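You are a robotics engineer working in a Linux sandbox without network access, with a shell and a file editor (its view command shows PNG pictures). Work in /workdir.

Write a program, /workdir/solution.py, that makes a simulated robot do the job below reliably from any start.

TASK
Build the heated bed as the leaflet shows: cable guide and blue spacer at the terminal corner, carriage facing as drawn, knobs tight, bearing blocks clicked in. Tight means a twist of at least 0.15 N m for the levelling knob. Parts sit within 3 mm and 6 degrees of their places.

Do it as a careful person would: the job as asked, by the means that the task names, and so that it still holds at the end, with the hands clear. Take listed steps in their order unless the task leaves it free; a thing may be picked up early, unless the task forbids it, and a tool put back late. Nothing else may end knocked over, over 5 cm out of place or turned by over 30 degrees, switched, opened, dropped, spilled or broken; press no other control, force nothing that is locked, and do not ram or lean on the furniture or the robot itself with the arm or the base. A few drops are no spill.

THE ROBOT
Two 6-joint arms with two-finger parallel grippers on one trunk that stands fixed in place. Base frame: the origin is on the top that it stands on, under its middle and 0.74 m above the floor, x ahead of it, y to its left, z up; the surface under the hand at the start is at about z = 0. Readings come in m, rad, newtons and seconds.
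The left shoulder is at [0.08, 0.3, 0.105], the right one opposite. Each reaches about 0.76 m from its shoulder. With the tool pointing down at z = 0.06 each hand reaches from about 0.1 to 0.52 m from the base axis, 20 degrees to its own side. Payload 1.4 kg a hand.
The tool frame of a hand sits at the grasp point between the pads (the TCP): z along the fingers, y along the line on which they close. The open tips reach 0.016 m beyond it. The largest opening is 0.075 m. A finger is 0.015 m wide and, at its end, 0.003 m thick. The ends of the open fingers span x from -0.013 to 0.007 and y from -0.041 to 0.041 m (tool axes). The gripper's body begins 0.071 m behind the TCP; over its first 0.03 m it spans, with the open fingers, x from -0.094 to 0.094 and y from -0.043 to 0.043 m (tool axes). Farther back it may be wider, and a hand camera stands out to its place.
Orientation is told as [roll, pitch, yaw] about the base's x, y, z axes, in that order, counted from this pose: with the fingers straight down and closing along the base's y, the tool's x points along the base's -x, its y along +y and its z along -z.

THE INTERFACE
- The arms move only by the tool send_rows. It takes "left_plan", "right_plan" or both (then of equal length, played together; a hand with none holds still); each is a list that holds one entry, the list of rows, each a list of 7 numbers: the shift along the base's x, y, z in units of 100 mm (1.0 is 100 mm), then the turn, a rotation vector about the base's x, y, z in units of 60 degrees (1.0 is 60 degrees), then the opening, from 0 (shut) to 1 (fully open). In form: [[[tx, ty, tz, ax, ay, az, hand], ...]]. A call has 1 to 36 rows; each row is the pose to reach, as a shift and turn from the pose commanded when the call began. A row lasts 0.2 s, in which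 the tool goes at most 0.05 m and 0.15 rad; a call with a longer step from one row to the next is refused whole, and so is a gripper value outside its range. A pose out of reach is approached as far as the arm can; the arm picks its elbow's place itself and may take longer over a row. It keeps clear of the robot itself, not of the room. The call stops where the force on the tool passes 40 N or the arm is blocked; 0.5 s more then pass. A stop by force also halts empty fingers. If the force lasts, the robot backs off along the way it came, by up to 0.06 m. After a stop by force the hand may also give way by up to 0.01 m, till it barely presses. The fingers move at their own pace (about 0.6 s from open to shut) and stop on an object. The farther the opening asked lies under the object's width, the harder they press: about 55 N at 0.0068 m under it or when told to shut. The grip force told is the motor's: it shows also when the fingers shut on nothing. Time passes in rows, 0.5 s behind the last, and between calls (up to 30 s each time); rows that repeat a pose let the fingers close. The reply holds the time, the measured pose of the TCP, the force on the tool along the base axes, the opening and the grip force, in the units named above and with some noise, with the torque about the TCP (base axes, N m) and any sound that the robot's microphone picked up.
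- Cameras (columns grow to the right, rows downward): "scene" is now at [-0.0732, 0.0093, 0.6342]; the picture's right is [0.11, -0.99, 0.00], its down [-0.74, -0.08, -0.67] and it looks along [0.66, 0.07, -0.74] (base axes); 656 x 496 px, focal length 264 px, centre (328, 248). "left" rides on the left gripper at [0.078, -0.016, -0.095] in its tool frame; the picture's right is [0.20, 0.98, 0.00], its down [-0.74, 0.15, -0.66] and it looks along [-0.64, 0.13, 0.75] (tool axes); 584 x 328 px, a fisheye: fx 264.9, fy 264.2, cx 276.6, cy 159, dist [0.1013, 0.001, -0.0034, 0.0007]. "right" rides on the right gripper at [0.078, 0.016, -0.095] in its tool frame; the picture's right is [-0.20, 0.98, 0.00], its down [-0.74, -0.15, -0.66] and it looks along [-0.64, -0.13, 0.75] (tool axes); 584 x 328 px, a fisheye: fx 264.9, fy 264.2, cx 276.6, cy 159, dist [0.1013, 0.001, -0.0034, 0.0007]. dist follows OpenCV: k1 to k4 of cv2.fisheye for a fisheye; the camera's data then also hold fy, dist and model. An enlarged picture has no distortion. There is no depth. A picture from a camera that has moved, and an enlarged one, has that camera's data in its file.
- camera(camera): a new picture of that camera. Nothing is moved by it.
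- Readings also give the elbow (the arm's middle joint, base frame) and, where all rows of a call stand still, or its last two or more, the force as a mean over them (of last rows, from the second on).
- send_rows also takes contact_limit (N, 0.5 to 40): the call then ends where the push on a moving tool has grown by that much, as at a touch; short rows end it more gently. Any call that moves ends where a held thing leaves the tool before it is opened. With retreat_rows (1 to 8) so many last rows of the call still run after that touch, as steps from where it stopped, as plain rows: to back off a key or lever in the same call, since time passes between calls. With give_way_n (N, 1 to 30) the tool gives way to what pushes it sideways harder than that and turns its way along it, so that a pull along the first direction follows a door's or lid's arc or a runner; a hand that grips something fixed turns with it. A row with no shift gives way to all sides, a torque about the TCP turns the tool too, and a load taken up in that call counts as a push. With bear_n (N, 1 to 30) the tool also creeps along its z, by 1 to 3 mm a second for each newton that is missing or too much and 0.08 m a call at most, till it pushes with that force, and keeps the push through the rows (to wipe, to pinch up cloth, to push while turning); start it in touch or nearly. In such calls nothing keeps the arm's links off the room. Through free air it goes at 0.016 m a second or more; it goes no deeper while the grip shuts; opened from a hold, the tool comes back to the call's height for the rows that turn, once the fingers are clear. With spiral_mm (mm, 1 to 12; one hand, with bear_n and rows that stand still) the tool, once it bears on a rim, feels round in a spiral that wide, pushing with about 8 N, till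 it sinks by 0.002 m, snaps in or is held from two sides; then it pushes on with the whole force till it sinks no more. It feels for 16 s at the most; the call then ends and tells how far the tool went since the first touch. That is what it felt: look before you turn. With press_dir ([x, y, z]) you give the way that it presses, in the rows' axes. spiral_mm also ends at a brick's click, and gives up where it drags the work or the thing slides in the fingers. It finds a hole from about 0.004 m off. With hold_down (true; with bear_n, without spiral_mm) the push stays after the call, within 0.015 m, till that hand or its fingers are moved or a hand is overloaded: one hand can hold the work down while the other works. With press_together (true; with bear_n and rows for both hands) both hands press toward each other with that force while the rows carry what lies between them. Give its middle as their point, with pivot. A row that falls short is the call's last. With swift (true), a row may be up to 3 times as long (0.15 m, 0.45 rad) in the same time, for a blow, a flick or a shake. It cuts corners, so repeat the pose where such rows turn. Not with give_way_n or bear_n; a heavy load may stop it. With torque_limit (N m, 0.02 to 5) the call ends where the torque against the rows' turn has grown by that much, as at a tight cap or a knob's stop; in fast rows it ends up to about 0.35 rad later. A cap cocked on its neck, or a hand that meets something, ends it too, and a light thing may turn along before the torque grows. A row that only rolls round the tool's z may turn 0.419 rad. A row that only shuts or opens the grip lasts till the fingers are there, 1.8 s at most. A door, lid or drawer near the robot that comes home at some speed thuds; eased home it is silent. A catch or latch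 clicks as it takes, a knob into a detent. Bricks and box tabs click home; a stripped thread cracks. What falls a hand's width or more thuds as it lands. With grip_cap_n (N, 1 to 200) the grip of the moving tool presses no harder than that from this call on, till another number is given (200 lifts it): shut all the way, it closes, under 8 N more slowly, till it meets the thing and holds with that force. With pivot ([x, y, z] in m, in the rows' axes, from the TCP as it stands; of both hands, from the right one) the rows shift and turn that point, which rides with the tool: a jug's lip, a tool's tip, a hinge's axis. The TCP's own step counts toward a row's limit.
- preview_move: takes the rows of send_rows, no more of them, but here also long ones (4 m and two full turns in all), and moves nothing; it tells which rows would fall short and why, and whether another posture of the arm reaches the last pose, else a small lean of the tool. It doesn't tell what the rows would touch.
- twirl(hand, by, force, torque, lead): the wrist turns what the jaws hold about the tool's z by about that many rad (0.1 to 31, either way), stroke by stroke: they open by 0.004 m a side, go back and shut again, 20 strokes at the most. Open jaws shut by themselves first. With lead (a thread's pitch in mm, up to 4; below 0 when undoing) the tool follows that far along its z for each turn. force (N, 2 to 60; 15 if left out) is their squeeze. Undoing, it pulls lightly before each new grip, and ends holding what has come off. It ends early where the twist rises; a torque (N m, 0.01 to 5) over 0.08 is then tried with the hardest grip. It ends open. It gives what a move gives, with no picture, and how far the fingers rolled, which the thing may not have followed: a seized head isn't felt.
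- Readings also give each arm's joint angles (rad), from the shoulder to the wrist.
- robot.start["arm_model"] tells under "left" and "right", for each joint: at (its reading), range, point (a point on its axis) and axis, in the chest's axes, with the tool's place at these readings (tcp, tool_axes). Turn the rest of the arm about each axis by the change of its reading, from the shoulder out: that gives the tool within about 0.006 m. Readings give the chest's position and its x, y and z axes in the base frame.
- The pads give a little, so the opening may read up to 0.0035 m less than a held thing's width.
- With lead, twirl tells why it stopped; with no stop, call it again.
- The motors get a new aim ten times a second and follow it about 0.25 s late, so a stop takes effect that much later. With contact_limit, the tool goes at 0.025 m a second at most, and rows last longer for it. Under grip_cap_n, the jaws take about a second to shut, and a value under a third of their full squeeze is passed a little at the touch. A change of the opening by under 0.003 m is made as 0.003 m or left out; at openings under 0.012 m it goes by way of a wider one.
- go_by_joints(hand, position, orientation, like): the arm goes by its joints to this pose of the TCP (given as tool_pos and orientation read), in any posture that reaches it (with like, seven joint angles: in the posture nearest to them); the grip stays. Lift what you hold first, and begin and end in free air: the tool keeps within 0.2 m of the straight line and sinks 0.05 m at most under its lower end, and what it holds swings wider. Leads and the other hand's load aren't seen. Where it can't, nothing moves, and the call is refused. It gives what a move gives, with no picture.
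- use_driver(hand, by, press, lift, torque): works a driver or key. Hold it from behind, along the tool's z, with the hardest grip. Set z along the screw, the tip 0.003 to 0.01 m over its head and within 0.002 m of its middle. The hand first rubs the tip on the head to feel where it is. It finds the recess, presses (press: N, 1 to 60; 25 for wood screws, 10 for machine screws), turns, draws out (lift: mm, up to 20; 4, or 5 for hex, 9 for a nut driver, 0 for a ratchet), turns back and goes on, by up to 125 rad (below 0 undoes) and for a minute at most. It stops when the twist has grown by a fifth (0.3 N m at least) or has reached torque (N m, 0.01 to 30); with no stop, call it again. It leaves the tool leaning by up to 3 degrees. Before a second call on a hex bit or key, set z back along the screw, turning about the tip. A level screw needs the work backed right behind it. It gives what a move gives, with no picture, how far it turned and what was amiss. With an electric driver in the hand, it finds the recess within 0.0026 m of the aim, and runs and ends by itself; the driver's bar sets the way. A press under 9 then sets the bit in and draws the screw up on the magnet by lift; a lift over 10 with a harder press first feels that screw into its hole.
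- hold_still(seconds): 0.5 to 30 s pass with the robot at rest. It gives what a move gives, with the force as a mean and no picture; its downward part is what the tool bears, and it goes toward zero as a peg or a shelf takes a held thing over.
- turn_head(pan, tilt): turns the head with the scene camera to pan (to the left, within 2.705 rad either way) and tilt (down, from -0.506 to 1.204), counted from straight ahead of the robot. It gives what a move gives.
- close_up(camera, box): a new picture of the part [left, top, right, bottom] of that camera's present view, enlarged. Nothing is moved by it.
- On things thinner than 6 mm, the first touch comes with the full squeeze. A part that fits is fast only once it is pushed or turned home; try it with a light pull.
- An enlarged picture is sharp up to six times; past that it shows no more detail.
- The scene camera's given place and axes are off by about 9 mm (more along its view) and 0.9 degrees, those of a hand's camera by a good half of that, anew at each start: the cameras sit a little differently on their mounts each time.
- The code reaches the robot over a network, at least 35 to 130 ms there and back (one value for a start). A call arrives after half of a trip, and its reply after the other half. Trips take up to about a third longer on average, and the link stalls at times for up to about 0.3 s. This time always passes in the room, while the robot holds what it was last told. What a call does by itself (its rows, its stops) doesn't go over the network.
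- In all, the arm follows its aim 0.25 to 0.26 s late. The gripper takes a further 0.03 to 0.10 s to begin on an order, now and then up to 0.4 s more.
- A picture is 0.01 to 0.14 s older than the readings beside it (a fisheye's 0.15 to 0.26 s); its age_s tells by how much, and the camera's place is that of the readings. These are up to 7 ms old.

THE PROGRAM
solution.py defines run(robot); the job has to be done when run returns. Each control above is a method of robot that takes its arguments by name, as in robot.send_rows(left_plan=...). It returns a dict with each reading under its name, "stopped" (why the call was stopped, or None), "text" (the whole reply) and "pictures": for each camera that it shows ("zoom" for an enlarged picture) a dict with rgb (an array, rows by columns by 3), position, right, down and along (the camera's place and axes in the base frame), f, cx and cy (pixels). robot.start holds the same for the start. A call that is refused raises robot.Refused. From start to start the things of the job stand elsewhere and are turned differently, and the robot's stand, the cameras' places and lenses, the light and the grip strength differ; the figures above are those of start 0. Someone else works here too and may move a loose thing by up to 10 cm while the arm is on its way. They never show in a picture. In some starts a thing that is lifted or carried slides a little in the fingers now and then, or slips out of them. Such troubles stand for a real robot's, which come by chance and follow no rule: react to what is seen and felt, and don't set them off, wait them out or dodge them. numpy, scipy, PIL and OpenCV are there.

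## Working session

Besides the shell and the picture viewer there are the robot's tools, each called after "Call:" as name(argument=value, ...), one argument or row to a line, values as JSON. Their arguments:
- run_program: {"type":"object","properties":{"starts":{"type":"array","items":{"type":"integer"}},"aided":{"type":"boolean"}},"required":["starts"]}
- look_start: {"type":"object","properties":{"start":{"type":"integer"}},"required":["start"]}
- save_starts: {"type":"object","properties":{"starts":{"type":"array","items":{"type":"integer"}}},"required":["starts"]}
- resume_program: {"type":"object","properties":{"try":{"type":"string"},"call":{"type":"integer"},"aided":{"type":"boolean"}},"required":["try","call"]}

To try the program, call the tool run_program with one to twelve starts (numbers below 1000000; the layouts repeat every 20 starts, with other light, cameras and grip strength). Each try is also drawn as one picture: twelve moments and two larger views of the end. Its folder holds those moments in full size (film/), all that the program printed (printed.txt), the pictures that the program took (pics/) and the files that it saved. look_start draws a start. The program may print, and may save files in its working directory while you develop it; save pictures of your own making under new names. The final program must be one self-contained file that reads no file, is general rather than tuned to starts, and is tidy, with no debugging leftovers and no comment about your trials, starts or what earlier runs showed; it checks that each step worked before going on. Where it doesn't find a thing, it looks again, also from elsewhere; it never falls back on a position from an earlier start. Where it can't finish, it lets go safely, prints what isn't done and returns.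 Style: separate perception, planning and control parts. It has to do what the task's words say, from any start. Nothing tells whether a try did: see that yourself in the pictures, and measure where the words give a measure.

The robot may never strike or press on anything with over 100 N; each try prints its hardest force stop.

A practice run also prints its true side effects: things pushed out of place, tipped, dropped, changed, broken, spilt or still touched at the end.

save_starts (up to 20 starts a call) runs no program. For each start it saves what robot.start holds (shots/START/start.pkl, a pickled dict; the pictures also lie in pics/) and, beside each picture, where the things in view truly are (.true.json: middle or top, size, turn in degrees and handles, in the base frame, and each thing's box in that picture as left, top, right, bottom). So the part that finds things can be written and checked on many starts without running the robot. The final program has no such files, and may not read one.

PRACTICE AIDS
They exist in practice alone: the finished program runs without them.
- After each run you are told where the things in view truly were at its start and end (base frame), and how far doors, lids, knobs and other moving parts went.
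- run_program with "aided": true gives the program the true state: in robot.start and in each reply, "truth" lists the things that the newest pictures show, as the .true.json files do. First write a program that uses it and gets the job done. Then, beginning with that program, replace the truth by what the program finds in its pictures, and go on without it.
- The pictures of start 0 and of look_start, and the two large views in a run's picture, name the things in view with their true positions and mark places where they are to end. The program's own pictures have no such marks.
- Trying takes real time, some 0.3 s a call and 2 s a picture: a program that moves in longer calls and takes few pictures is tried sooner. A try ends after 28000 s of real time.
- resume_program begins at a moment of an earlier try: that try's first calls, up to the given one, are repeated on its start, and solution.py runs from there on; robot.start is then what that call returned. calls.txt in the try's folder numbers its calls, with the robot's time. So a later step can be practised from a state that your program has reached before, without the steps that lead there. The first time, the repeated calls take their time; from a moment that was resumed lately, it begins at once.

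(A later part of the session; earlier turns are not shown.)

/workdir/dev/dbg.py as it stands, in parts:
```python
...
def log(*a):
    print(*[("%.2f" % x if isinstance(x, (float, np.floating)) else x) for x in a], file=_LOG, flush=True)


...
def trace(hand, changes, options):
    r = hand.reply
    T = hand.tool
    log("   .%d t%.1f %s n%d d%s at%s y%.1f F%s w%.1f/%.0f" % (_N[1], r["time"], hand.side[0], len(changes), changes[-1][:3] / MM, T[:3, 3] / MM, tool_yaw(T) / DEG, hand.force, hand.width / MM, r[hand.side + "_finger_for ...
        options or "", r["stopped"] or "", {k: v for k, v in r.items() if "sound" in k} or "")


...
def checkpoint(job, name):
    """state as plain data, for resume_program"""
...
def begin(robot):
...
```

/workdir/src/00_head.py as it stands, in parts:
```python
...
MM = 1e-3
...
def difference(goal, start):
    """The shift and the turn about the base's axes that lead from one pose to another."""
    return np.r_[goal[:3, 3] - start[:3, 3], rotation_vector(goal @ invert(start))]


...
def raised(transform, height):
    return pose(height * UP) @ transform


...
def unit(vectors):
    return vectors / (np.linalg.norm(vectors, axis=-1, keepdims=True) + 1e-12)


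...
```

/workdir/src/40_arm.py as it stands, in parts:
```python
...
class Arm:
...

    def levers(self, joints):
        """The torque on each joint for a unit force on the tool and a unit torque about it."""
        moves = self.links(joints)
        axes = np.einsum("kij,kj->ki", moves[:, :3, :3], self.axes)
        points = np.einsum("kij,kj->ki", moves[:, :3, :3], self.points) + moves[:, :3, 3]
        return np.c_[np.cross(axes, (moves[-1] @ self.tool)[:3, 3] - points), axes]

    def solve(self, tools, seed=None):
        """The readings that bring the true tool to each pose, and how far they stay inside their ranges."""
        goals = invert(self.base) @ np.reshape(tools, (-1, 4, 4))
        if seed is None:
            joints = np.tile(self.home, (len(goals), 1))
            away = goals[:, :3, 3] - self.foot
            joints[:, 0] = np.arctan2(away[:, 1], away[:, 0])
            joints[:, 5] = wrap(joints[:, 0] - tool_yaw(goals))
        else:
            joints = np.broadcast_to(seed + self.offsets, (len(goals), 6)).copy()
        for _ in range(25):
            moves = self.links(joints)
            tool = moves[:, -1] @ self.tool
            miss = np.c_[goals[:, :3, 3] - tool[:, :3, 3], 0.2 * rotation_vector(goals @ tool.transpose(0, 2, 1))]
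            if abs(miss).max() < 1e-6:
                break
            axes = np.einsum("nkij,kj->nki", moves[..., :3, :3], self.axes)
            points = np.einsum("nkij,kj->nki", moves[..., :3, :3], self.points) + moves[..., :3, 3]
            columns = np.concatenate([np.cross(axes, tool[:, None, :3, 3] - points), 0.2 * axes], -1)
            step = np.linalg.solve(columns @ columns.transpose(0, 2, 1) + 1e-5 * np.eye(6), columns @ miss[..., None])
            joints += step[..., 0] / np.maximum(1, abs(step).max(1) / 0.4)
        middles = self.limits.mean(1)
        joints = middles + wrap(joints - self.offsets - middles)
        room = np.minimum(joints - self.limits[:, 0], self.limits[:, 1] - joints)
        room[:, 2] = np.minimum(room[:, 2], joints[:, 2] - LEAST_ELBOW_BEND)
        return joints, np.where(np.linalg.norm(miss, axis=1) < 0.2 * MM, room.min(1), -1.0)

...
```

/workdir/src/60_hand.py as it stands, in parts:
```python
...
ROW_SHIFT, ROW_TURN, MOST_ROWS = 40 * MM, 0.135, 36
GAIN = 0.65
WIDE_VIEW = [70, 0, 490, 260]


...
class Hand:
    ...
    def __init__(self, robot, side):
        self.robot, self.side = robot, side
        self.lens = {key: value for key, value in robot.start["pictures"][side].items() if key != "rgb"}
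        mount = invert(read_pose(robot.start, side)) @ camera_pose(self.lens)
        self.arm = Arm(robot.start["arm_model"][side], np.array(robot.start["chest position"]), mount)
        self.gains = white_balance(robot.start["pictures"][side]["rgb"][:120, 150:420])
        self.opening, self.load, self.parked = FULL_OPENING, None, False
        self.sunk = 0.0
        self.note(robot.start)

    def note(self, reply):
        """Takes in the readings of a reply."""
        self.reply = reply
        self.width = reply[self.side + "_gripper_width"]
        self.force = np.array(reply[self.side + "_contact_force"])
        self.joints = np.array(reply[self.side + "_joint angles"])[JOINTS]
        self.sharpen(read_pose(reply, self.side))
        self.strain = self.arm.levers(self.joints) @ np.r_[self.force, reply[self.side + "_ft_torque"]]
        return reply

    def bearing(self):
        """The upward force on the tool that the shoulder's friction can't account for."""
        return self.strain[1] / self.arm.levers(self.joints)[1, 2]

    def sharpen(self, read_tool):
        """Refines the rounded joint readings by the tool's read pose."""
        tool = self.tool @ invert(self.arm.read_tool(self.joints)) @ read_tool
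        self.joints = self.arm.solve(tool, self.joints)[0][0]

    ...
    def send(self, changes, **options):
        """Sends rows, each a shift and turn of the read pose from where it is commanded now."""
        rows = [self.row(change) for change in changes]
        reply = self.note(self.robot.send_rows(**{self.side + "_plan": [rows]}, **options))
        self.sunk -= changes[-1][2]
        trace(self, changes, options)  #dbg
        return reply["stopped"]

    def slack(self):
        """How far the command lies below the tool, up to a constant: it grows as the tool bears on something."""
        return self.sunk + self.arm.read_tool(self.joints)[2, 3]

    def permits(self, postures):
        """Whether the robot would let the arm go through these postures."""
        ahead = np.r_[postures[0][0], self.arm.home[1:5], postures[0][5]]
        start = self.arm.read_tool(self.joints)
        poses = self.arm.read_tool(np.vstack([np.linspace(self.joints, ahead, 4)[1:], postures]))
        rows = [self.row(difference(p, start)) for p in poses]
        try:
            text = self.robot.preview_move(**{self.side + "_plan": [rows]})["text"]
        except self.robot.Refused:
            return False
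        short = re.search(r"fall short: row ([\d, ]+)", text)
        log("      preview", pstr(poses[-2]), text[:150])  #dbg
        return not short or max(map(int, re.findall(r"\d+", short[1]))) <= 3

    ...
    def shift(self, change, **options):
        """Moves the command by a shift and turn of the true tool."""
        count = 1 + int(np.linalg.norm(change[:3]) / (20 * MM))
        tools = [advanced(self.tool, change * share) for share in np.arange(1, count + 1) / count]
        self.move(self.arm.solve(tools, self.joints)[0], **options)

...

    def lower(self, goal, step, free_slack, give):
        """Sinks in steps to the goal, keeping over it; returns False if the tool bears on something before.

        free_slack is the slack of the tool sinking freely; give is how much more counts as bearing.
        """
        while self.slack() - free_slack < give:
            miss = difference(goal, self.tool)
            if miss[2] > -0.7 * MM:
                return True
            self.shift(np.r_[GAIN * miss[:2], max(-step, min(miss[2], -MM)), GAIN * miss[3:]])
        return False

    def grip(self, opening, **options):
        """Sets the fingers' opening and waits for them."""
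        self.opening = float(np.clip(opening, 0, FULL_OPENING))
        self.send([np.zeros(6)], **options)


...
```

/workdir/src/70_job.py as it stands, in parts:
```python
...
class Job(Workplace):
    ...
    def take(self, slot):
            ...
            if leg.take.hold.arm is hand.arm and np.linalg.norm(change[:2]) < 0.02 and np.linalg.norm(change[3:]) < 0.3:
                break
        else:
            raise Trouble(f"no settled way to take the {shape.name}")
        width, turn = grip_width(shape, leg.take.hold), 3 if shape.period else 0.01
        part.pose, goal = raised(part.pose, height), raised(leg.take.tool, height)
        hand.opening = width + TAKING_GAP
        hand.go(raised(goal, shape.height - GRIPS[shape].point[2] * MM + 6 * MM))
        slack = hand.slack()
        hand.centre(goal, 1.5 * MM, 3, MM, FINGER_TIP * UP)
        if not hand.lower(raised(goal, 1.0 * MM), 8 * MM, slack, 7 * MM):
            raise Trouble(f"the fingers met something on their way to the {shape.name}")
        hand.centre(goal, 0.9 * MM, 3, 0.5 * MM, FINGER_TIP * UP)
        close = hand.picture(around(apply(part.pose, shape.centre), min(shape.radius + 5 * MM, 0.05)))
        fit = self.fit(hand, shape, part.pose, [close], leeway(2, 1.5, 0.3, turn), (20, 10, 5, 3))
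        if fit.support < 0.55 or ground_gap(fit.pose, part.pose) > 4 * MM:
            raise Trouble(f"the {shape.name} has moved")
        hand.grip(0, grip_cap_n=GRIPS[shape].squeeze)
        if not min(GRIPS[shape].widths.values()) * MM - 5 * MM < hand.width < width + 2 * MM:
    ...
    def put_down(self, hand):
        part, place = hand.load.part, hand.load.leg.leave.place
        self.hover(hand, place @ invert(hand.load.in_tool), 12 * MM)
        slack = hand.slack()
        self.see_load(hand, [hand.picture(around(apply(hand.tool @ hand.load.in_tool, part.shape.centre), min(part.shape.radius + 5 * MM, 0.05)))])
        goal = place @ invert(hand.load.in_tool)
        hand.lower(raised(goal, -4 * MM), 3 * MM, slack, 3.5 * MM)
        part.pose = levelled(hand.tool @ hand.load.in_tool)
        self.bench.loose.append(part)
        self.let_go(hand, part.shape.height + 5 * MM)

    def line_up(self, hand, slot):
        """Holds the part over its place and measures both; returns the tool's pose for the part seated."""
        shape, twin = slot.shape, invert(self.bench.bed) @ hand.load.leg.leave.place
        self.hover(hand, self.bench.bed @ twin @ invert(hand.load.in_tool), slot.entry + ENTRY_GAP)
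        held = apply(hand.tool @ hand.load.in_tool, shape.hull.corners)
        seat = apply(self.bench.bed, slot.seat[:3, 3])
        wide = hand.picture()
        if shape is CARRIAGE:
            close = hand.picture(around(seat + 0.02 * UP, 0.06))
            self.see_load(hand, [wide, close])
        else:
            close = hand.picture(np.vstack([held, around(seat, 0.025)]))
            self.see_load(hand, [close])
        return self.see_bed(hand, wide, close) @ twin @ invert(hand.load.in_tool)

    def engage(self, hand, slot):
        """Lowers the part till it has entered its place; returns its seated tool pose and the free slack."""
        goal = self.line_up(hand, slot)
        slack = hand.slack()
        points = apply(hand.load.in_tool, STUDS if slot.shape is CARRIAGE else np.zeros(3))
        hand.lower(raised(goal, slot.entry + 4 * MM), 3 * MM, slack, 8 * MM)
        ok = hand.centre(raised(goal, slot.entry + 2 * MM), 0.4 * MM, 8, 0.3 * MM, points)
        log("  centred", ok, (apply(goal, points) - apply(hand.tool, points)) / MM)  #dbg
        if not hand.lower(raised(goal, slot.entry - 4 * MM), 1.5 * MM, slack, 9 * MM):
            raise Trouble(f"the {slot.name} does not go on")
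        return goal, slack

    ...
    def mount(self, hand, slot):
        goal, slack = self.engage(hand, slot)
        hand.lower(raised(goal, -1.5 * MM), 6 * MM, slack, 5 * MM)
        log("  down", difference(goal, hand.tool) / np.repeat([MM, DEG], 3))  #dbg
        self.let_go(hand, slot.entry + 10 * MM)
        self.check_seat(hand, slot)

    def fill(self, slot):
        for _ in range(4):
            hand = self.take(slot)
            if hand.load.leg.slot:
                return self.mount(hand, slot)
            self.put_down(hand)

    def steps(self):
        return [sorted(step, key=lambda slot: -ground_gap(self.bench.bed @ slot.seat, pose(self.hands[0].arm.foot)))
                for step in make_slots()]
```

```bash
cd /workdir && cut -c1-420 runs/014_start0/log.txt | sed -e 's/  */ /g'
```

```text
 .44 t56.5 r n18 d[ -92.12 -344.96 48.76] at[ 256.96 -411.25 122.05] y-27.9 F[ 2.5 -0.7 0.5] w75.0/0 tq [ 0.12 -0.09 -0.76 -0.63 -0.1 -0.03] Z0.4 
reach 0.22
 .45 t57.3 r n1 d[-0.08 0.04 -4. ] at[ 254.87 -410.34 119.18] y-27.8 F[ 5.1 -2.5 2.1] w75.0/0 tq [-0.02 -0.21 -1.68 -1.12 -0.03 -0.05] Z1.0 
 .46 t58.5 r n3 d[-0.08 0.04 -4. ] at[ 251.74 -408.75 115.58] y-27.9 F[ 2.7 -1. 2. ] w75.0/0 tq [ 0.09 -0.24 -0.98 -0.45 -0.07 -0.06] Z1.2 
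 .47 t59.2 r n1 d[-0.08 0.04 -4. ] at[ 252.4 -409.2 112.04] y-28.0 F[ 2.8 -1. 2. ] w75.0/0 tq [ 0.08 -0.27 -1.04 -0.49 -0.11 -0.04] Z1.4 
 .48 t60.4 r n3 d[-0.08 0.04 -4. ] at[ 252.07 -409.34 107.54] y-28.0 F[ 2. -0.2 1. ] w75.0/0 tq [ 0.14 -0.11 -0.6 -0.32 -0.18 0.02] Z0.6 
 .49 t61.2 r n1 d[-0.08 0.04 -4. ] at[ 252.04 -409.3 104.34] y-28.0 F[ 2.7 -0.8 1.4] w75.0/0 tq [ 0.07 -0.17 -0.89 -0.48 -0.11 0.02] Z0.9 
 .50 t62.3 r n3 d[-0.08 0.04 -4. ] at[ 252.23 -409.11 100.76] y-28.1 F[ 2.1 -1. 0.8] w75.0/0 tq [-0. -0.09 -0.69 -0.43 -0.05 -0.02] Z0.4 
 .51 t63.1 r n1 d[-0.08 0.04 -4. ] at[ 252.4 -409.47 97.39] y-28.1 F[ 1.8 -0.6 1.8] w75.0/0 tq [ 0.06 -0.31 -0.79 -0.29 -0.05 -0.02] Z1.6 
 .52 t64.3 r n3 d[-0.08 0.04 -4. ] at[ 251.75 -409.41 93.28] y-28.1 F[ 2.2 -0.6 1.5] w75.0/0 tq [ 0.07 -0.25 -0.83 -0.38 -0.09 0.01] Z1.3 
time: 64.3
left_tool_pos: [0.1241, 0.5366, 0.1489]
left_orientation: [0.007, -0.176, 1.227]
left_contact_force: [-0.5, 2.1, -1.1]
left_mean force: [0.3, 0.64, -0.64]
left_ft_torque: [0.08, 0.07, 0.01]
left_gripper_width: 0.075
left_finger_force: 0.1
left_joint angles: [-1.297, -0.094, 0.0, 1.806, 1.253, 1.566, -0.068]
left_elbow: [0.0591, 0.295, 0.368]
right_tool_pos: [0.2567, -0.3825, 0.1011]
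right_orientation: [0.021, 0.091, -0.445]
right_contact_force: [2.2, -0.6, 1.5]
right_mean force: [2.43, -0.88, 1.09]
right_ft_torque: [0.04, 0.04, 0.01]
right_gripper_width: 0.075
right_finger_force: 0.0
right_joint angles: [-0.421, 0.033, 0.0, 1.908, 1.292, 1.546, 0.024]
right_elbow: [0.086, -0.3121, 0.3689]
right joints allow a turn about the tool's z of: [2.094, -2.269]
chest position: [-0.0, 0.0001, 0.1048]
chest axes: [[1.0, 0.0, 0.0], [0.0, 1.0, 0.0], [0.0, 0.0, 1.0]]
head pan, tilt: [0.002, 1.0]
['stopped', 'text', 'time', 'left_tool_pos', 'left_orientation', 'left_contact_force', 'left_mean force', 'left_ft_torque', 'left_gripper_width', 'left_finger_force', 'left_joint angles', 'left_elbow', 'right_tool_pos', 'right_orientation', 'right_contact_force', 'right_mean force', 'right_ft_torque', 'right_gripper_width', 'right_finger_force', 'right_joint angles', 'right_elbow', "right joints allow a turn about th
 .53 t65.0 r n1 d[ 0.08 -0.04 4. ] at[ 250.96 -408.87 93.31] y-28.1 F[ 0.4 -0.3 -0.5] w75.0/0 tq [ 0.02 0.06 -0.07 -0.18 0.01 -0.06] Z-0.3 
 .54 t66.2 r n3 d[ 0.08 -0.04 4. ] at[ 252.4 -409.5 95.61] y-28.0 F[ 0. -0.5 -1. ] w75.0/0 tq [-0.1 0.12 0.05 -0.19 0.04 -0.03] Z-0.6 
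 .55 t67.0 r n1 d[ 0.08 -0.04 4. ] at[ 252.15 -409.45 98.97] y-28.1 F[-1.1 0.5 -2.9] w75.0/0 tq [-0. 0.52 0.81 0.05 -0.04 0. ] Z-2.7 
 .56 t68.1 r n3 d[ 0.08 -0.04 4. ] at[ 253.17 -409.82 103.04] y-28.1 F[-0.9 1.5 -1.4] w75.0/0 tq [ 0.23 0.21 0.58 0.19 -0.18 0.03] Z-1.1 
 .57 t68.9 r n1 d[ 0.08 -0.04 4. ] at[ 253.28 -409.8 107.03] y-28.0 F[-0.9 0.5 -1.3] w75.0/0 tq [ 0.05 0.16 0.42 0.08 -0.02 -0.03] Z-0.8 
 .58 t70.1 r n3 d[ 0.08 -0.04 4. ] at[ 253.12 -409.75 110.51] y-28.1 F[-0.4 0.1 -1.6] w75.0/0 tq [ 0.01 0.25 0.34 -0.07 -0.02 -0.03] Z-1.3 
 .59 t70.8 r n1 d[ 0.08 -0.04 4. ] at[ 253.07 -409.92 114.44] y-28.2 F[-0.5 0.8 -1.9] w75.0/0 tq [ 0.1 0.28 0.47 -0.02 -0.15 0.03] Z-1.4 
 .60 t72.0 r n3 d[ 96.96 -47.24 2.54] at[ 345.82 -456.95 126.94] y-28.6 F[-3.8 2.2 -3.3] w75.0/0 tq [ 0.17 0.84 1.63 0.89 -0.02 -0.01] Z-2.8 
reach 0.33
 .61 t72.8 r n1 d[-0.08 0.04 -4. ] at[ 348.34 -458.51 126.17] y-28.6 F[-2.8 1.6 0.6] w75.0/0 tq [ 0.1 -0.22 0.63 0.84 -0.06 0.01] Z0.7 
 .62 t74.0 r n3 d[-0.08 0.04 -4. ] at[ 348.49 -458.52 122.96] y-28.6 F[0.5 0. 1.6] w75.0/0 tq [ 0.06 -0.41 -0.39 0.01 -0.02 0.02] Z1.4 
 .63 t74.8 r n1 d[-0.08 0.04 -4. ] at[ 348.59 -458.41 118.47] y-28.6 F[ 0.1 -1.3 2.2] w75.0/0 tq [-0.36 -0.6 -0.57 -0.02 0.19 -0.06] Z2.0 
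 .64 t75.9 r n3 d[-0.08 0.04 -4. ] at[ 348.68 -458.04 114.55] y-28.7 F[0.3 0.6 1.3] w75.0/0 tq [ 0.28 -0.33 -0.22 0.1 -0.12 -0.03] Z1.1 
 .65 t76.7 r n1 d[-0.08 0.04 -4. ] at[ 348.83 -458.91 110.18] y-28.8 F[ 1. -0.1 2.4] w75.0/0 tq [ 0.09 -0.64 -0.66 -0.06 -0.08 0.03] Z2.1 
 .66 t77.9 r n3 d[-0.08 0.04 -4. ] at[ 348.34 -458.12 105.71] y-28.6 F[-0.5 -0.9 1.3] w75.0/0 tq [-0.33 -0.32 -0.18 0.14 0.12 -0.04] Z1.1 
 .67 t78.7 r n1 d[-0.08 0.04 -4. ] at[ 348.18 -458.46 101.72] y-28.6 F[0.6 0.2 0.9] w75.0/0 tq [ 0.15 -0.2 -0.24 -0.01 -0.11 0.01] Z0.7 
 .68 t79.9 r n3 d[-0.08 0.04 -4. ] at[ 348.35 -458.38 97.93] y-28.7 F[0.1 0.5 2. ] w75.0/0 tq [ 0.15 -0.56 -0.35 0.15 -0.11 0.03] Z1.9 
time: 79.9
left_tool_pos: [0.1243, 0.5365, 0.1494]
left_orientation: [0.007, -0.178, 1.227]
left_contact_force: [0.3, 1.2, -1.4]
left_mean force: [0.42, 0.72, -0.55]
left_ft_torque: [0.04, 0.0, -0.01]
left_gripper_width: 0.075
left_finger_force: 0.1
left_joint angles: [-1.297, -0.096, 0.0, 1.805, 1.255, 1.566, -0.068]
left_elbow: [0.0591, 0.295, 0.368]
right_tool_pos: [0.3537, -0.4305, 0.1025]
right_orientation: [0.016, -0.022, -0.456]
right_contact_force: [0.1, 0.5, 2.0]
right_mean force: [1.06, -0.26, 1.79]
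right_ft_torque: [0.04, 0.03, -0.01]
right_gripper_width: 0.075
right_finger_force: 0.1
right_joint angles: [-0.429, 0.34, 0.0, 1.513, 1.267, 1.555, 0.026]
right_elbow: [0.158, -0.345, 0.354]
right joints allow a turn about the tool's z of: [2.094, -2.094]
chest position: [-0.0, 0.0001, 0.1048]
chest axes: [[1.0, 0.0, 0.0], [0.0, 1.0, 0.0], [0.0, 0.0, 1.0]]
head pan, tilt: [0.002, 1.0]
['stopped', 'text', 'time', 'left_tool_pos', 'left_orientation', 'left_contact_force', 'left_mean force', 'left_ft_torque', 'left_gripper_width', 'left_finger_force', 'left_joint angles', 'left_elbow', 'right_tool_pos', 'right_orientation', 'right_contact_force', 'right_mean force', 'right_ft_torque', 'right_gripper_width', 'right_finger_force', 'right_joint angles', 'right_elbow', "right joints allow a turn about th
 .69 t80.6 r n1 d[ 0.08 -0.04 4. ] at[ 348.48 -458.19 98.03] y-28.7 F[-2.3 0.1 -0.6] w75.0/0 tq [-0.26 0.18 0.65 0.48 0.12 -0.05] Z-0.6 
 .70 t81.8 r n3 d[ 0.08 -0.04 4. ] at[ 348.93 -458.19 100.55] y-28.7 F[-3.5 1.6 -1. ] w75.0/0 tq [ 0.01 0.25 1.12 0.84 -0.04 -0.01] Z-0.8 
 .71 t82.6 r n1 d[ 0.08 -0.04 4. ] at[ 349.17 -458.76 103.8 ] y-28.7 F[-3.3 2.1 -1.3] w75.0/0 tq [ 0.22 0.32 1.17 0.83 -0.08 -0.01] Z-1.1 
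 .72 t83.7 r n3 d[ 0.08 -0.04 4. ] at[ 349.28 -458.39 108.76] y-28.7 F[-2.7 1.8 -1.5] w75.0/0 tq [ 0.21 0.38 1.05 0.67 -0.08 -0.01] Z-1.3 
 .73 t84.5 r n1 d[ 0.08 -0.04 4. ] at[ 349.28 -459.19 112.29] y-28.8 F[-2.3 2.4 -2.5] w75.0/0 tq [ 0.44 0.64 1.19 0.57 -0.21 0.02] Z-2.1 
 .74 t85.7 r n3 d[ 0.08 -0.04 4. ] at[ 349.52 -458.5 117.1 ] y-28.6 F[-2.8 2. -1.5] w75.0/0 tq [ 0.23 0.36 1.06 0.72 -0.13 0.01] Z-1.2 
 .75 t86.4 r n1 d[ 0.08 -0.04 4. ] at[ 349.92 -458.86 121.96] y-28.6 F[-3.3 1.5 -1.2] w75.0/0 tq [ 0.01 0.2 1. 0.75 -0.01 -0.01] Z-0.7 
 .76 t87.7 r n3 d[ 79.32 -41.68 -4.21] at[ 427.24 -498.89 125.73] y-28.9 F[-6.8 4.1 -2.9] w75.0/0 tq [ 0.3 0.9 2.04 1.81 -0.08 0.09] Z-2.3 
reach 0.44
 .77 t88.5 r n1 d[-0.08 0.04 -4.01] at[ 427.19 -499.02 122.28] y-28.9 F[-3.7 2.3 -0.3] w75.0/0 tq [ 0.2 0.05 0.89 1.06 -0.09 0.05] Z-0.1 
 .78 t89.6 r n3 d[-0.08 0.04 -4.01] at[ 426.89 -498.77 117.21] y-28.9 F[0.6 0.6 1.1] w75.0/0 tq [ 0.33 -0.4 -0.28 -0.02 -0.14 0.04] Z1.0 
 .79 t90.4 r n1 d[-0.08 0.04 -4.01] at[ 426.58 -498.72 112.35] y-28.9 F[ 0.7 -0.3 1.9] w75.0/0 tq [ 0.01 -0.68 -0.52 -0.08 -0.02 0. ] Z1.7 
 .80 t91.5 r n3 d[-0.08 0.04 -4.01] at[ 427.19 -499.09 107.28] y-28.9 F[ 1.5 -0.7 2.5] w75.0/0 tq [-0.04 -0.87 -0.81 -0.25 -0.02 0.04] Z2.2 
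 .81 t92.3 r n1 d[-0.08 0.04 -4.01] at[ 427.28 -498.62 103.42] y-28.8 F[-4.3 1.4 -0.1] w75.0/0 tq [-0.19 0.13 1.04 1.19 0.05 -0.04] Z-0.3 
 .82 t93.5 r n3 d[-0.08 0.04 -4. ] at[ 427.32 -499.44 98.94] y-28.9 F[ 1.7 -1.1 2.5] w75.0/0 tq [-0.17 -0.95 -0.96 -0.4 0.02 0.04] Z2.4 
 .83 t94.2 r n1 d[-0.08 0.04 -4. ] at[ 427.3 -499.4 94.84] y-28.9 F[ 5.7 -2.1 2.7] w75.0/0 tq [ 0.17 -0.99 -1.81 -1.3 -0.11 0.05] Z2.5 
 .84 t95.4 r n3 d[-0.08 0.04 -4. ] at[ 427.22 -499.36 89.8 ] y-28.9 F[ 1.9 -1.1 1.4] w75.0/0 tq [-0.07 -0.49 -0.72 -0.42 0.04 -0.03] Z1.3 
time: 95.4
left_tool_pos: [0.1243, 0.5366, 0.1497]
left_orientation: [0.007, -0.18, 1.227]
left_contact_force: [0.3, 1.2, -0.9]
left_mean force: [0.68, 0.49, -0.61]
left_ft_torque: [0.05, 0.02, 0.04]
left_gripper_width: 0.075
left_finger_force: 0.1
left_joint angles: [-1.297, -0.098, 0.0, 1.805, 1.255, 1.564, -0.068]
left_elbow: [0.0591, 0.295, 0.368]
right_tool_pos: [0.433, -0.4707, 0.0922]
right_orientation: [0.016, -0.084, -0.459]
right_contact_force: [1.9, -1.1, 1.4]
right_mean force: [2.96, -0.99, 1.88]
right_ft_torque: [0.02, 0.08, 0.02]
right_gripper_width: 0.075
right_finger_force: 0.2
right_joint angles: [-0.436, 0.665, 0.0, 1.056, 1.337, 1.559, 0.021]
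right_elbow: [0.2261, -0.377, 0.3128]
right joints allow a turn about the tool's z of: [2.094, -2.094]
chest position: [-0.0, 0.0001, 0.1048]
chest axes: [[1.0, 0.0, 0.0], [0.0, 1.0, 0.0], [0.0, 0.0, 1.0]]
head pan, tilt: [0.002, 1.0]
['stopped', 'text', 'time', 'left_tool_pos', 'left_orientation', 'left_contact_force', 'left_mean force', 'left_ft_torque', 'left_gripper_width', 'left_finger_force', 'left_joint angles', 'left_elbow', 'right_tool_pos', 'right_orientation', 'right_contact_force', 'right_mean force', 'right_ft_torque', 'right_gripper_width', 'right_finger_force', 'right_joint angles', 'right_elbow', "right joints allow a turn about th
 .85 t96.2 r n1 d[ 0.08 -0.04 4. ] at[ 427.33 -499.49 89.91] y-28.9 F[-1.3 0.7 -0.6] w75.0/0 tq [ 0.02 0.23 0.44 0.33 -0.02 0.02] Z-0.6 
 .86 t97.4 r n3 d[ 0.08 -0.04 4. ] at[ 428.13 -500.37 94.1 ] y-28.9 F[-3.5 2.3 -1.7] w75.0/0 tq [ 0.26 0.65 1.24 0.92 -0.14 0.02] Z-1.7 
 .87 t98.1 r n1 d[ 0.08 -0.04 4. ] at[ 428.45 -500.33 98.84] y-28.9 F[-4. 2.7 -1.6] w75.0/0 tq [ 0.31 0.6 1.32 1.07 -0.13 0.04] Z-1.5 
 .88 t99.3 r n3 d[ 0.08 -0.04 4. ] at[ 428.25 -500.38 103.86] y-28.9 F[-4.1 1.6 -2.4] w75.0/0 tq [-0.14 0.9 1.41 0.98 0.02 0.01] Z-2.3 
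 .89 t100.1 r n1 d[ 0.08 -0.04 4.01] at[ 428.12 -500.3 108.34] y-28.9 F[-4.4 2.7 -1.9] w75.0/0 tq [ 0.22 0.62 1.36 1.11 -0.14 0.05] Z-1.6 
 .90 t101.2 r n3 d[ 0.08 -0.04 4.01] at[ 428.46 -500.17 113.3 ] y-28.9 F[-3.6 1.9 -1.8] w75.0/0 tq [ 0.09 0.61 1.16 0.9 -0.04 0. ] Z-1.6 
 .91 t102.0 r n1 d[ 0.08 -0.04 4.01] at[ 428.77 -500.41 118.03] y-28.9 F[-5.6 3.5 -2.2] w75.0/0 tq [ 0.31 0.68 1.66 1.47 -0.13 0.07] Z-1.7 
 .92 t103.3 r n3 d[ 79.76 -43.49 -3.27] at[ 503.88 -542.34 124.18] y-28.8 F[-2.1 1.3 1.5] w75.0/0 tq [ 0.13 -0.66 0.07 0.63 -0.09 0.04] Z1.4 
reach 0.52
 .93 t104.1 r n1 d[-0.09 0.05 -4.02] at[ 503.99 -542.3 118.92] y-28.8 F[-0.1 0.4 -0.2] w75.0/0 tq [ 0.13 0.17 0.18 0.15 -0.05 0.04] Z-0.4 
 .94 t105.2 r n3 d[-0.09 0.05 -4.01] at[ 504.82 -543.02 115.79] y-28.8 F[ 0.9 -0.1 1.9] w75.0/0 tq [ 0.13 -0.82 -0.6 -0.2 -0.1 0.05] Z1.7 
 .95 t106.0 r n1 d[-0.09 0.05 -4.01] at[ 505.23 -543.31 110.7 ] y-28.8 F[ 2.4 -0.8 1.3] w75.0/0 tq [ 0.15 -0.53 -0.72 -0.57 -0.11 0.04] Z1.1 
 .96 t107.2 r n3 d[-0.09 0.05 -4.01] at[ 505.3 -543.08 104.35] y-28.8 F[ 1.7 -0.2 1.7] w75.0/0 tq [ 0.24 -0.75 -0.71 -0.39 -0.11 0.07] Z1.6 
 .97 t108.0 r n1 d[-0.09 0.05 -4.01] at[ 505.46 -543.77 100.58] y-28.9 F[ 8.9 -3.1 3.2] w75.0/0 tq [ 0.51 -1.47 -2.54 -2.25 -0.2 0.06] Z3.1 
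 .98 t109.2 r n3 d[-0.08 0.05 -4.01] at[ 505.38 -543.18 95.71] y-28.8 F[ 2. -0.2 0.9] w75.0/0 tq [ 0.32 -0.45 -0.61 -0.48 -0.17 0.07] Z0.9 
 .99 t110.0 r n1 d[-0.08 0.05 -4.01] at[ 505.35 -543.46 91.28] y-28.8 F[ 5. -1.8 1.5] w75.0/0 tq [ 0.25 -0.71 -1.38 -1.24 -0.1 0.04] Z1.5 
 .100 t111.2 r n3 d[-0.08 0.04 -4.01] at[ 506.18 -543.84 87.15] y-28.8 F[ 2.7 -0.6 1.4] w75.0/0 tq [ 0.3 -0.67 -0.89 -0.64 -0.18 0.07] Z1.4 
time: 111.2
left_tool_pos: [0.1244, 0.5364, 0.15]
left_orientation: [0.005, -0.182, 1.227]
left_contact_force: [0.2, 1.3, -0.5]
left_mean force: [0.58, 0.42, -0.51]
left_ft_torque: [0.04, 0.04, 0.01]
left_gripper_width: 0.075
left_finger_force: 0.1
left_joint angles: [-1.297, -0.098, 0.0, 1.803, 1.255, 1.564, -0.07]
left_elbow: [0.0582, 0.294, 0.3681]
right_tool_pos: [0.5127, -0.5145, 0.0842]
right_orientation: [0.007, -0.346, -0.456]
right_contact_force: [2.7, -0.6, 1.4]
right_mean force: [5.74, -2.52, 2.3]
right_ft_torque: [0.1, 0.02, -0.01]
right_gripper_width: 0.075
right_finger_force: 0.1
right_joint angles: [-0.445, 0.813, 0.0, 0.841, 1.141, 1.569, 0.01]
right_elbow: [0.251, -0.391, 0.2862]
right joints allow a turn about the tool's z of: [2.094, -2.094]
chest position: [-0.0, 0.0001, 0.1048]
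chest axes: [[1.0, 0.0, 0.0], [0.0, 1.0, 0.0], [0.0, 0.0, 1.0]]
head pan, tilt: [0.002, 1.0]
['stopped', 'text', 'time', 'left_tool_pos', 'left_orientation', 'left_contact_force', 'left_mean force', 'left_ft_torque', 'left_gripper_width', 'left_finger_force', 'left_joint angles', 'left_elbow', 'right_tool_pos', 'right_orientation', 'right_contact_force', 'right_mean force', 'right_ft_torque', 'right_gripper_width', 'right_finger_force', 'right_joint angles', 'right_elbow', "right joints allow a turn about th
 .101 t111.9 r n1 d[ 0.08 -0.04 4.01] at[ 506.42 -544.03 87.64] y-28.8 F[-2.5 0.9 -1.7] w75.0/0 tq [-0.17 0.87 1.02 0.7 0.05 0.03] Z-1.8 
 .102 t113.1 r n3 d[ 0.08 -0.04 4.01] at[ 507.65 -543.97 92.05] y-28.8 F[-3.9 2.2 -1. ] w75.0/0 tq [ 0.18 0.51 1.12 1.07 -0.08 -0. ] Z-1.1 
 .103 t113.8 r n1 d[ 0.08 -0.05 4.01] at[ 507.57 -544.45 97.56] y-28.8 F[-3. 1.8 -2.1] w75.0/0 tq [ 0.14 1. 1.21 0.87 -0.09 0.06] Z-2.1 
 .104 t115.0 r n3 d[ 0.08 -0.05 4.01] at[ 507.7 -544.22 102.31] y-28.8 F[-4.2 3.2 -2.8] w75.0/0 tq [ 0.55 1.31 1.68 1.29 -0.22 0.06] Z-2.7 
 .105 t115.9 r n1 d[ 0.09 -0.05 4.01] at[ 508.17 -543.74 108.33] y-28.8 F[-11.4 5.2 -4.6] w75.0/0 tq [-0.04 2.1 3.4 3.09 -0.03 -0.04] Z-4.3 
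 .106 t117.1 r n3 d[ 0.09 -0.05 4.01] at[ 507.48 -543.9 112.93] y-28.8 F[-6.9 3.5 -2.5] w75.0/0 tq [ 0.12 1.08 1.95 1.88 -0.09 0.01] Z-2.2 
 .107 t117.9 r n1 d[ 0.09 -0.05 4.01] at[ 507.25 -544.13 117.51] y-28.8 F[-8.9 3.8 -4.6] w75.0/0 tq [-0.19 1.99 2.75 2.39 0.05 -0.02] Z-4.1 
 .108 t119.9 r n7 d[-220.77 -34.25 -59.77] at[ 280.52 -577.12 38.35] y-51.5 F[ 1.7 -0.9 0.7] w75.0/0 tq [ 0.2 -0.34 -0.68 -0.41 -0.16 0.04] Z1.1 
 .109 t121.1 r n3 d[-0.06 0.05 -3.99] at[ 279.66 -576.1 34.97] y-51.5 F[-0.4 0.5 -1.1] w75.0/0 tq [-0.01 0.42 0.43 0.12 -0.01 0.03] Z-1.3 
 .110 t122.3 r n3 d[-0.06 0.05 -3.99] at[ 281.74 -578.82 34.55] y-51.5 F[ 2.7 -2. 0.1] w75.0/0 tq [ 0.19 -0.21 -0.97 -0.75 -0.11 0.04] Z0.7 
 .111 t123.4 r n3 d[-0.06 0.05 -3.99] at[ 283.38 -580.59 33.15] y-51.5 F[ 2.6 -2.7 0. ] w75.0/0 tq [-0.01 -0.2 -1.08 -0.85 0.01 0.04] Z0.6 
 .112 t124.6 r n3 d[-0.06 0.05 -3.99] at[ 283.5 -581.24 30.62] y-51.6 F[ 2.6 -1.7 1.1] w75.0/0 tq [ 0.24 -0.53 -1.1 -0.64 -0.14 0.05] Z1.7 
 .113 t125.8 r n3 d[-0.06 0.05 -3.99] at[ 283.41 -581.96 28.79] y-51.6 F[ 2.1 -1.3 0.4] w75.0/0 tq [ 0.2 -0.26 -0.76 -0.51 -0.09 0.05] Z0.8 
 .114 t126.9 r n3 d[-0.06 0.05 -3.99] at[ 283.55 -582.73 26.16] y-51.6 F[ 2.3 -0.6 1.8] w75.0/0 tq [ 0.41 -0.67 -0.92 -0.34 -0.21 0.09] Z2.1 
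 .115 t128.1 r n3 d[-0.06 0.05 -3.99] at[ 283.4 -583.08 23.22] y-51.6 F[0.3 0.6 1. ] w75.0/0 tq [ 0.2 -0.24 -0.06 0.16 -0.1 0.04] Z0.7 
 .116 t129.3 r n3 d[-0.06 0.05 -3.99] at[ 282.94 -582.92 20.23] y-51.6 F[0. 1. 1.7] w75.0/0 tq [ 0.17 -0.44 -0.06 0.3 -0.11 0.09] Z1.4 
 .117 t130.4 r n3 d[-0.06 0.05 -3.99] at[ 283.09 -582.97 16.43] y-51.6 F[0. 0.6 1.1] w75.0/0 tq [ 0.12 -0.27 -0.04 0.2 -0.07 0.04] Z0.9 
 .118 t131.6 r n3 d[-0.06 0.05 -3.99] at[ 283.41 -583.51 13.74] y-51.6 F[1.2 0.4 3.5] w74.9/0 tq [ 0.39 -1.09 -0.77 0.11 -0.09 0.05] Z3.4 
 .119 t132.8 r n3 d[-0.06 0.05 -3.99] at[ 283.34 -583.5 13.54] y-51.6 F[ 1.2 -0.4 6.3] w74.9/0 tq [ 0.22 -2.03 -1.5 0.1 0.08 0.02] Z6.3 
 .120 t134.0 r n3 d[-0.06 0.05 -3.99] at[ 283.34 -583.51 13.44] y-51.6 F[ 1.6 -1.1 8.3] w74.9/0 tq [ 0.13 -2.77 -2.17 -0.03 0.14 0.04] Z8.6 
 .121 t135.2 r n3 d[-0.06 0.05 -3.99] at[ 283.23 -583.62 13.25] y-51.6 F[ 1.8 -1.5 10.3] w74.9/0 tq [ 0.09 -3.41 -2.66 -0.01 0.28 0.03] Z10.6 
 .122 t136.3 r n3 d[-0.06 0.05 -3.99] at[ 283.05 -583.61 13.27] y-51.7 F[ 3.6 -2.5 13.3] w74.8/0 tq [ 0.33 -4.55 -3.89 -0.36 0.24 0.04] Z14.1 
 .123 t137.5 r n3 d[-0.06 0.05 -3.99] at[ 282.86 -583.71 13.17] y-51.7 F[ 3.1 -1.4 14.4] w74.8/0 tq [ 0.42 -4.76 -3.7 -0. 0.23 0.09] Z14.8 
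 .124 t138.7 r n3 d[-0.06 0.05 -3.99] at[ 282.74 -583.81 12.98] y-51.7 F[ 4.2 -2.1 18. ] w74.8/0 tq [ 0.58 -6.09 -4.86 -0.2 0.27 0.07] Z18.9 
 .125 t139.6 r n2 d[ 0.56 -0.44 34.93] at[ 281.94 -581.49 15.58] y-51.6 F[-2.9 3.7 -2. ] w75.0/0 tq [ 0.12 0.93 1.78 0.93 -0.05 0.02] Z-2.9 
 .126 t140.8 r n2 d[ 1.35 -2.67 32.13] at[ 284.44 -585.62 40.78] y-51.7 F[ 1.3 0.1 -2.2] w75.0/0 tq [ 0.33 0.64 0.18 -0.32 -0.13 0.07] Z-2.0 
 .127 t143.8 r n12 d[0. 0. 0.] at[ 284.9 -586.88 25.55] y-51.8 F[ 2.1 -3.1 1.2] w75.0/0 tq [-0.18 -0.58 -1.29 -0.75 0.13 -0.03] Z1.8 {'bear_n': 2, 'press_dir': [0, 0, -1]} 
time: 143.8
left_tool_pos: [0.1244, 0.5362, 0.1505]
left_orientation: [0.005, -0.182, 1.227]
left_contact_force: [0.7, 0.5, 0.1]
left_mean force: [0.29, 0.4, -0.27]
left_ft_torque: [0.05, -0.01, 0.0]
left_gripper_width: 0.075
left_finger_force: 0.1
left_joint angles: [-1.299, -0.099, 0.0, 1.803, 1.257, 1.564, -0.07]
left_elbow: [0.0582, 0.294, 0.3681]
right_tool_pos: [0.2945, -0.5541, 0.0301]
right_orientation: [0.0, -0.014, -0.857]
right_contact_force: [2.1, -3.1, 1.2]
right_mean force: [2.08, -1.96, 1.67]
right_ft_torque: [0.04, 0.09, 0.01]
right_gripper_width: 0.075
right_finger_force: 0.0
right_joint angles: [-0.829, 0.487, 0.0, 1.595, 1.045, 1.571, 0.028]
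right_elbow: [0.1568, -0.4059, 0.3381]
right joints allow a turn about the tool's z of: [2.094, -2.094]
chest position: [-0.0, 0.0001, 0.1048]
chest axes: [[1.0, 0.0, 0.0], [0.0, 1.0, 0.0], [0.0, 0.0, 1.0]]
head pan, tilt: [0.002, 1.0]
 .128 t144.9 r n3 d[0. 0. 0.] at[ 284.27 -587.29 25.54] y-51.8 F[0.7 0.2 1.3] w75.0/0 tq [ 0.19 -0.39 -0.31 0.03 -0.08 0.06] Z1.2 
 .129 t145.9 r n2 d[ 0.57 -0.44 34.95] at[ 283.03 -585.19 46.18] y-51.8 F[-1.4 1.9 -2.8] w75.0/0 tq [0.06 0.95 1.15 0.34 0. 0.04] Z-2.9 
 .130 t146.7 r n1 d[ 1.46 -2.22 13.92] at[ 284.88 -588.17 62.1 ] y-51.9 F[-0.2 0.9 -0.9] w75.0/0 tq [ 0.08 0.29 0.37 0.12 -0.01 0.1 ] Z-0.9 
 .131 t149.7 r n12 d[0. 0. 0.] at[ 285.34 -590.14 38.93] y-52.0 F[0.3 0.5 1.3] w75.0/0 tq [ 0.15 -0.33 -0.14 0.17 -0.03 0.06] Z1.0 {'bear_n': 5, 'press_dir': [0, 0, -1]} 
time: 149.7
left_tool_pos: [0.1244, 0.5363, 0.1504]
left_orientation: [0.005, -0.182, 1.227]
left_contact_force: [0.1, -0.1, -0.8]
left_mean force: [0.35, 0.57, -0.21]
left_ft_torque: [0.03, 0.02, 0.03]
left_gripper_width: 0.075
left_finger_force: 0.2
left_joint angles: [-1.299, -0.099, 0.0, 1.803, 1.257, 1.564, -0.07]
left_elbow: [0.0582, 0.294, 0.3681]
right_tool_pos: [0.2952, -0.5574, 0.043]
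right_orientation: [0.0, -0.042, -0.86]
right_contact_force: [0.3, 0.5, 1.3]
right_mean force: [1.93, -1.0, 1.89]
right_ft_torque: [0.02, 0.1, -0.04]
right_gripper_width: 0.075
right_finger_force: 0.2
right_joint angles: [-0.834, 0.459, 0.0, 1.578, 1.063, 1.571, 0.026]
right_elbow: [0.1521, -0.4009, 0.3418]
right joints allow a turn about the tool's z of: [2.094, -2.094]
chest position: [-0.0, 0.0001, 0.1048]
chest axes: [[1.0, 0.0, 0.0], [0.0, 1.0, 0.0], [0.0, 0.0, 1.0]]
head pan, tilt: [0.002, 1.0]
 .132 t150.8 r n3 d[0. 0. 0.] at[ 285.24 -590.13 38.93] y-52.0 F[0.3 0.2 1.8] w75.0/0 tq [ 0.09 -0.51 -0.32 0.13 0. 0.04] Z1.6 
 .133 t151.8 r n2 d[ 0.57 -0.45 34.96] at[ 283.1 -587.74 59.42] y-51.9 F[-0.3 0.9 -2.3] w75.0/0 tq [ 0.08 0.7 0.64 0.04 -0. 0.06] Z-2.2 
 .134 t152.5 r n1 d[ 2.36 -2.53 14.04] at[ 285.03 -590.46 74.45] y-52.0 F[ 1. 0.8 -2.5] w75.0/0 tq [ 0.41 0.76 0.46 -0.16 -0.15 0.09] Z-2.3 
```

```bash
cd /workdir && python3 - <<'EOF'
p='/workdir/src/40_arm.py'; s=open(p).read()
a=s.index('    def levers(self'); b=s.index('    def solve(self')
s=s[:a]+s[b:]
open(p,'w').write(s)

p='/workdir/dev/dbg.py'; s=open(p).read()
s=s.replace('''"tq", hand.strain, "Z%.1f" % hand.bearing(),''','''"Tz%.2f" % r[hand.side + "_ft_torque"][2],''')
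s=s.replace('''{k: v for k, v in r.items() if "sound" in k} or ""''','''[l for l in r["text"].splitlines() if not re.match(r"time|left|right|chest|head", l)] or ""''')
open(p,'w').write(s)

p='/workdir/src/60_hand.py'; s=open(p).read()
a=s.index('        self.strain = '); b=s.index('    def sharpen(')
s=s[:a]+'        return reply\n\n'+s[b:]
s=s.replace('''        self.sunk = 0.0
''','').replace('''        self.sunk -= changes[-1][2]
''','')
a=s.index('    def slack(self'); b=s.index('    def permits(')
s=s[:a]+s[b:]
a=s.index('    def lower(self'); b=s.index('    def grip(')
s=s[:a]+'''    def lower(self, goal, step, push=TOUCH, play=0.0):
        """Sinks in steps to the goal, keeping over it within play; returns False if the tool bears on something before."""
        for _ in range(40):
            miss = difference(goal, self.tool)
            if miss[2] > -0.7 * MM:
                return True
            if self.force[2] > push:
                break
            aside = miss[:2] - unit(miss[:2]) * min(play, np.linalg.norm(miss[:2]))
            self.shift(np.r_[GAIN * aside, max(-step, min(miss[2], -1.5 * MM)), GAIN * miss[3:]])
        return False

'''+s[b:]
s=s.replace('''GAIN = 0.65
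''','''GAIN = 0.65
TOUCH = 5.5
''')
open(p,'w').write(s)

p='/workdir/src/70_job.py'; s=open(p).read()
s=s.replace('''        slack = hand.slack()
''','')
s=s.replace('hand.lower(raised(goal, 1.0 * MM), 8 * MM, slack, 7 * MM)','hand.lower(raised(goal, 1.0 * MM), 8 * MM)')
s=s.replace('hand.lower(raised(goal, -4 * MM), 3 * MM, slack, 3.5 * MM)','hand.lower(raised(goal, -3 * MM), 3 * MM, 4.0)')
s=s.replace('hand.lower(raised(goal, slot.entry + 4 * MM), 3 * MM, slack, 8 * MM)','hand.lower(raised(goal, slot.entry + 4 * MM), 3 * MM)')
s=s.replace('0.4 * MM, 8, 0.3 * MM, points)','0.55 * MM, 6, 0.5 * MM, points)')
s=s.replace('hand.lower(raised(goal, slot.entry - 4 * MM), 1.5 * MM, slack, 9 * MM)','hand.lower(raised(goal, slot.entry - 4 * MM), 2 * MM)')
s=s.replace('return goal, slack','return goal').replace('goal, slack = self.engage','goal = self.engage')
s=s.replace('hand.lower(raised(goal, -1.5 * MM), 6 * MM, slack, 5 * MM)','hand.lower(raised(goal, -1 * MM), 6 * MM, play=MM)')
s=s.replace("returns its seated tool pose and the free slack","returns the tool's pose for the part seated")
open(p,'w').write(s)
EOF
grep -n "def unit" -A3 src/00_head.py
cat > dev/x3.py <<'EOF'


def run(robot):
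    job = begin(robot)
    try:
        for step in job.steps()[:4]:
            for slot in step:
                if slot.name not in [s.name for s in job.bench.mounted]:
                    job.fill(slot)
                    checkpoint(job, slot.name)
    except Exception:
        log(traceback.format_exc())
        print("failed")
EOF
python3 dev/build.py dev/x3.py runs/013_start0/ck_prepared.pkl
```

```text
113:def unit(vectors):
114-    return vectors / (np.linalg.norm(vectors, axis=-1, keepdims=True) + 1e-12)
115-
116-
resume at call 42 of runs/013_start0
1821 lines
```

Call:
resume_program(
  try="013_start0",
  call=42,
)

```text
start 0: the program ran to its end; ended at 66 s after 6 calls; force stops 0; side effects: none; picture: runs/015_start0/film.png
truly, at the start (base frame, m): heated bed middle [0.337, 0.079, 0.017], turned -98.0 degrees; cable guide middle [0.261, -0.076, 0.009], turned -102.0 degrees; short spacer middle [0.184, -0.162, 0.007], turned -26.0 degrees; tall spacer middle [0.236, -0.205, 0.009], turned 34.0 degrees; tall spacer middle [0.212, -0.121, 0.009], turned -67.0 degrees; tall spacer middle [0.301, -0.198, 0.009], turned 10.0 degrees; bed carriage middle [0.301, 0.373, 0.014], turned 91.0 degrees; levelling knob middle [0.306, -0.289, 0.007], turned -72.0 degrees; levelling knob middle [0.456, -0.113, 0.007], turned -100.0 degrees; levelling knob middle [0.389, -0.098, 0.007], turned -151.0 degrees; levelling knob middle [0.384, -0.204, 0.007], turned 29.0 degrees; bearing block middle [0.496, -0.182, 0.013], turned 165.0 degrees; bearing block middle [0.563, -0.173, 0.013], turned 79.0 degrees; bearing block middle [0.61, -0.293, 0.013], turned 43.0 degrees; leaflet middle [0.619, 0.09, 0.133], turned -90.0 degrees
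truly, at the end (base frame, m): heated bed middle [0.337, 0.079, 0.017], turned -98.0 degrees; cable guide middle [0.261, -0.076, 0.009], turned -102.0 degrees; short spacer middle [0.184, -0.162, 0.007], turned -26.0 degrees; tall spacer middle [0.236, -0.205, 0.009], turned 34.0 degrees; tall spacer middle [0.212, -0.121, 0.009], turned -67.0 degrees; tall spacer middle [0.301, -0.198, 0.009], turned 10.0 degrees; bed carriage middle [0.301, 0.373, 0.014], turned 91.0 degrees; levelling knob middle [0.306, -0.289, 0.007], turned -72.0 degrees; levelling knob middle [0.384, -0.204, 0.007], turned 29.0 degrees; filament guide middle [0.235, -0.802, 0.045], turned -90.0 degrees; leaflet middle [0.619, 0.09, 0.133], turned -90.0 degrees; spool roller middle [0.235, -0.854, 0.02], turned 0.0 degrees; roller rest middle [0.235, -0.86, 0.011], turned -90.0 degrees; spool roller middle [0.235, -0.909, 0.02], turned 0.0 degrees; sample spool middle [0.39, -0.86, 0.075], turned -90.0 degrees
failed
```

```bash
cd /workdir && cut -c1-300 runs/015_start0/log.txt | sed -e 's/  */ /g'; ls runs/015_start0
```

```text
leg cable guide left 90 8.00 [258.1 -95.3 -0.0 | -105.0 0.0] [440.0 129.4 4.0 | -98.1 0.0] 0.79 0.15
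 .44 t58.3 r n23 d[-200.75 -440.5 76.69] at[ 135.82 -511.57 153.12] y-69.3 F[ 1.8 -2.6 1.9] w75.0/0 Tz-0.01 
 .45 t64.1 l n26 d[ 143.52 -617.35 -66.73] at[ 271.52 -102.2 85.42] y-15.3 F[ 1.2 1. -0.1] w32.2/0 Tz0.01 
 .46 t65.3 l n3 d[ 3.68 2.05 -23.83] at[ 274.26 -102.17 66.74] y-14.9 F[ 0.2 -0.9 1.3] w32.2/0 Tz0.03 
 parts d001 [('kn', '[316.8 -313.1 0.0 | 0.0 0.0]'), ('kn', '[399.6 -119.8 0.0 | 0.0 0.0]'), ('kn', '[459.3 -133.3 0.0 | 15.0 0.0]'), ('ca', '[260.5 -94.9 0.0 | -105.0 0.0]'), ('or', '[220.0 -143.1 0.0 | 0.0 0.0]'), ('or', '[244.5 -229.4 0.0 | 0.0 0.0]'), ('or', '[310.5 -222.6 0.0 | 0.0 0.0]'), ('b
 fit cable guide ['d002'] [260.5 -94.9 0.0 | -105.0 0.0] -> [262.2 -95.6 -0.5 | -101.8 1.1] 0.64 111 [0.03 0.09 0.14]
 fit cable guide ['d003'] [261.7 -92.2 0.0 | -125.0 0.0] -> [261.8 -95.6 0.0 | -101.8 1.0] 0.57 100 [0.03 0.1 0.15]
 fit cable guide ['d004'] [260.2 -97.8 0.0 | -85.0 0.0] -> [261.9 -95.6 -0.1 | -102.0 1.1] 0.61 107 [0.03 0.1 0.15]
 fit cable guide ['d005'] [276.9 -99.3 0.0 | 75.0 0.0] -> [275.9 -99.0 7.2 | 83.7 0.4] 0.24 38 [0.03 0.17 0.28]
Traceback (most recent call last):
 File "solution.py", line 1814, in run
 job.fill(slot)
 ~~~~~~~~^^^^^^
 File "solution.py", line 1706, in fill
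 hand = self.take(slot)
 File "solution.py", line 1604, in take
 self.examine(hand, part, slot)
 ~~~~~~~~~~~~^^^^^^^^^^^^^^^^^^
 File "solution.py", line 1592, in examine
 raise Trouble(f"the {shape.name} can't be made out")
<run_path>.Trouble: the cable guide can't be made out

calls.txt
d001_parts.jpg
d002_cable_guide.jpg
d003_cable_guide.jpg
d004_cable_guide.jpg
d005_cable_guide.jpg
film
film.png
log.txt
pics
printed.txt
solution.py
```

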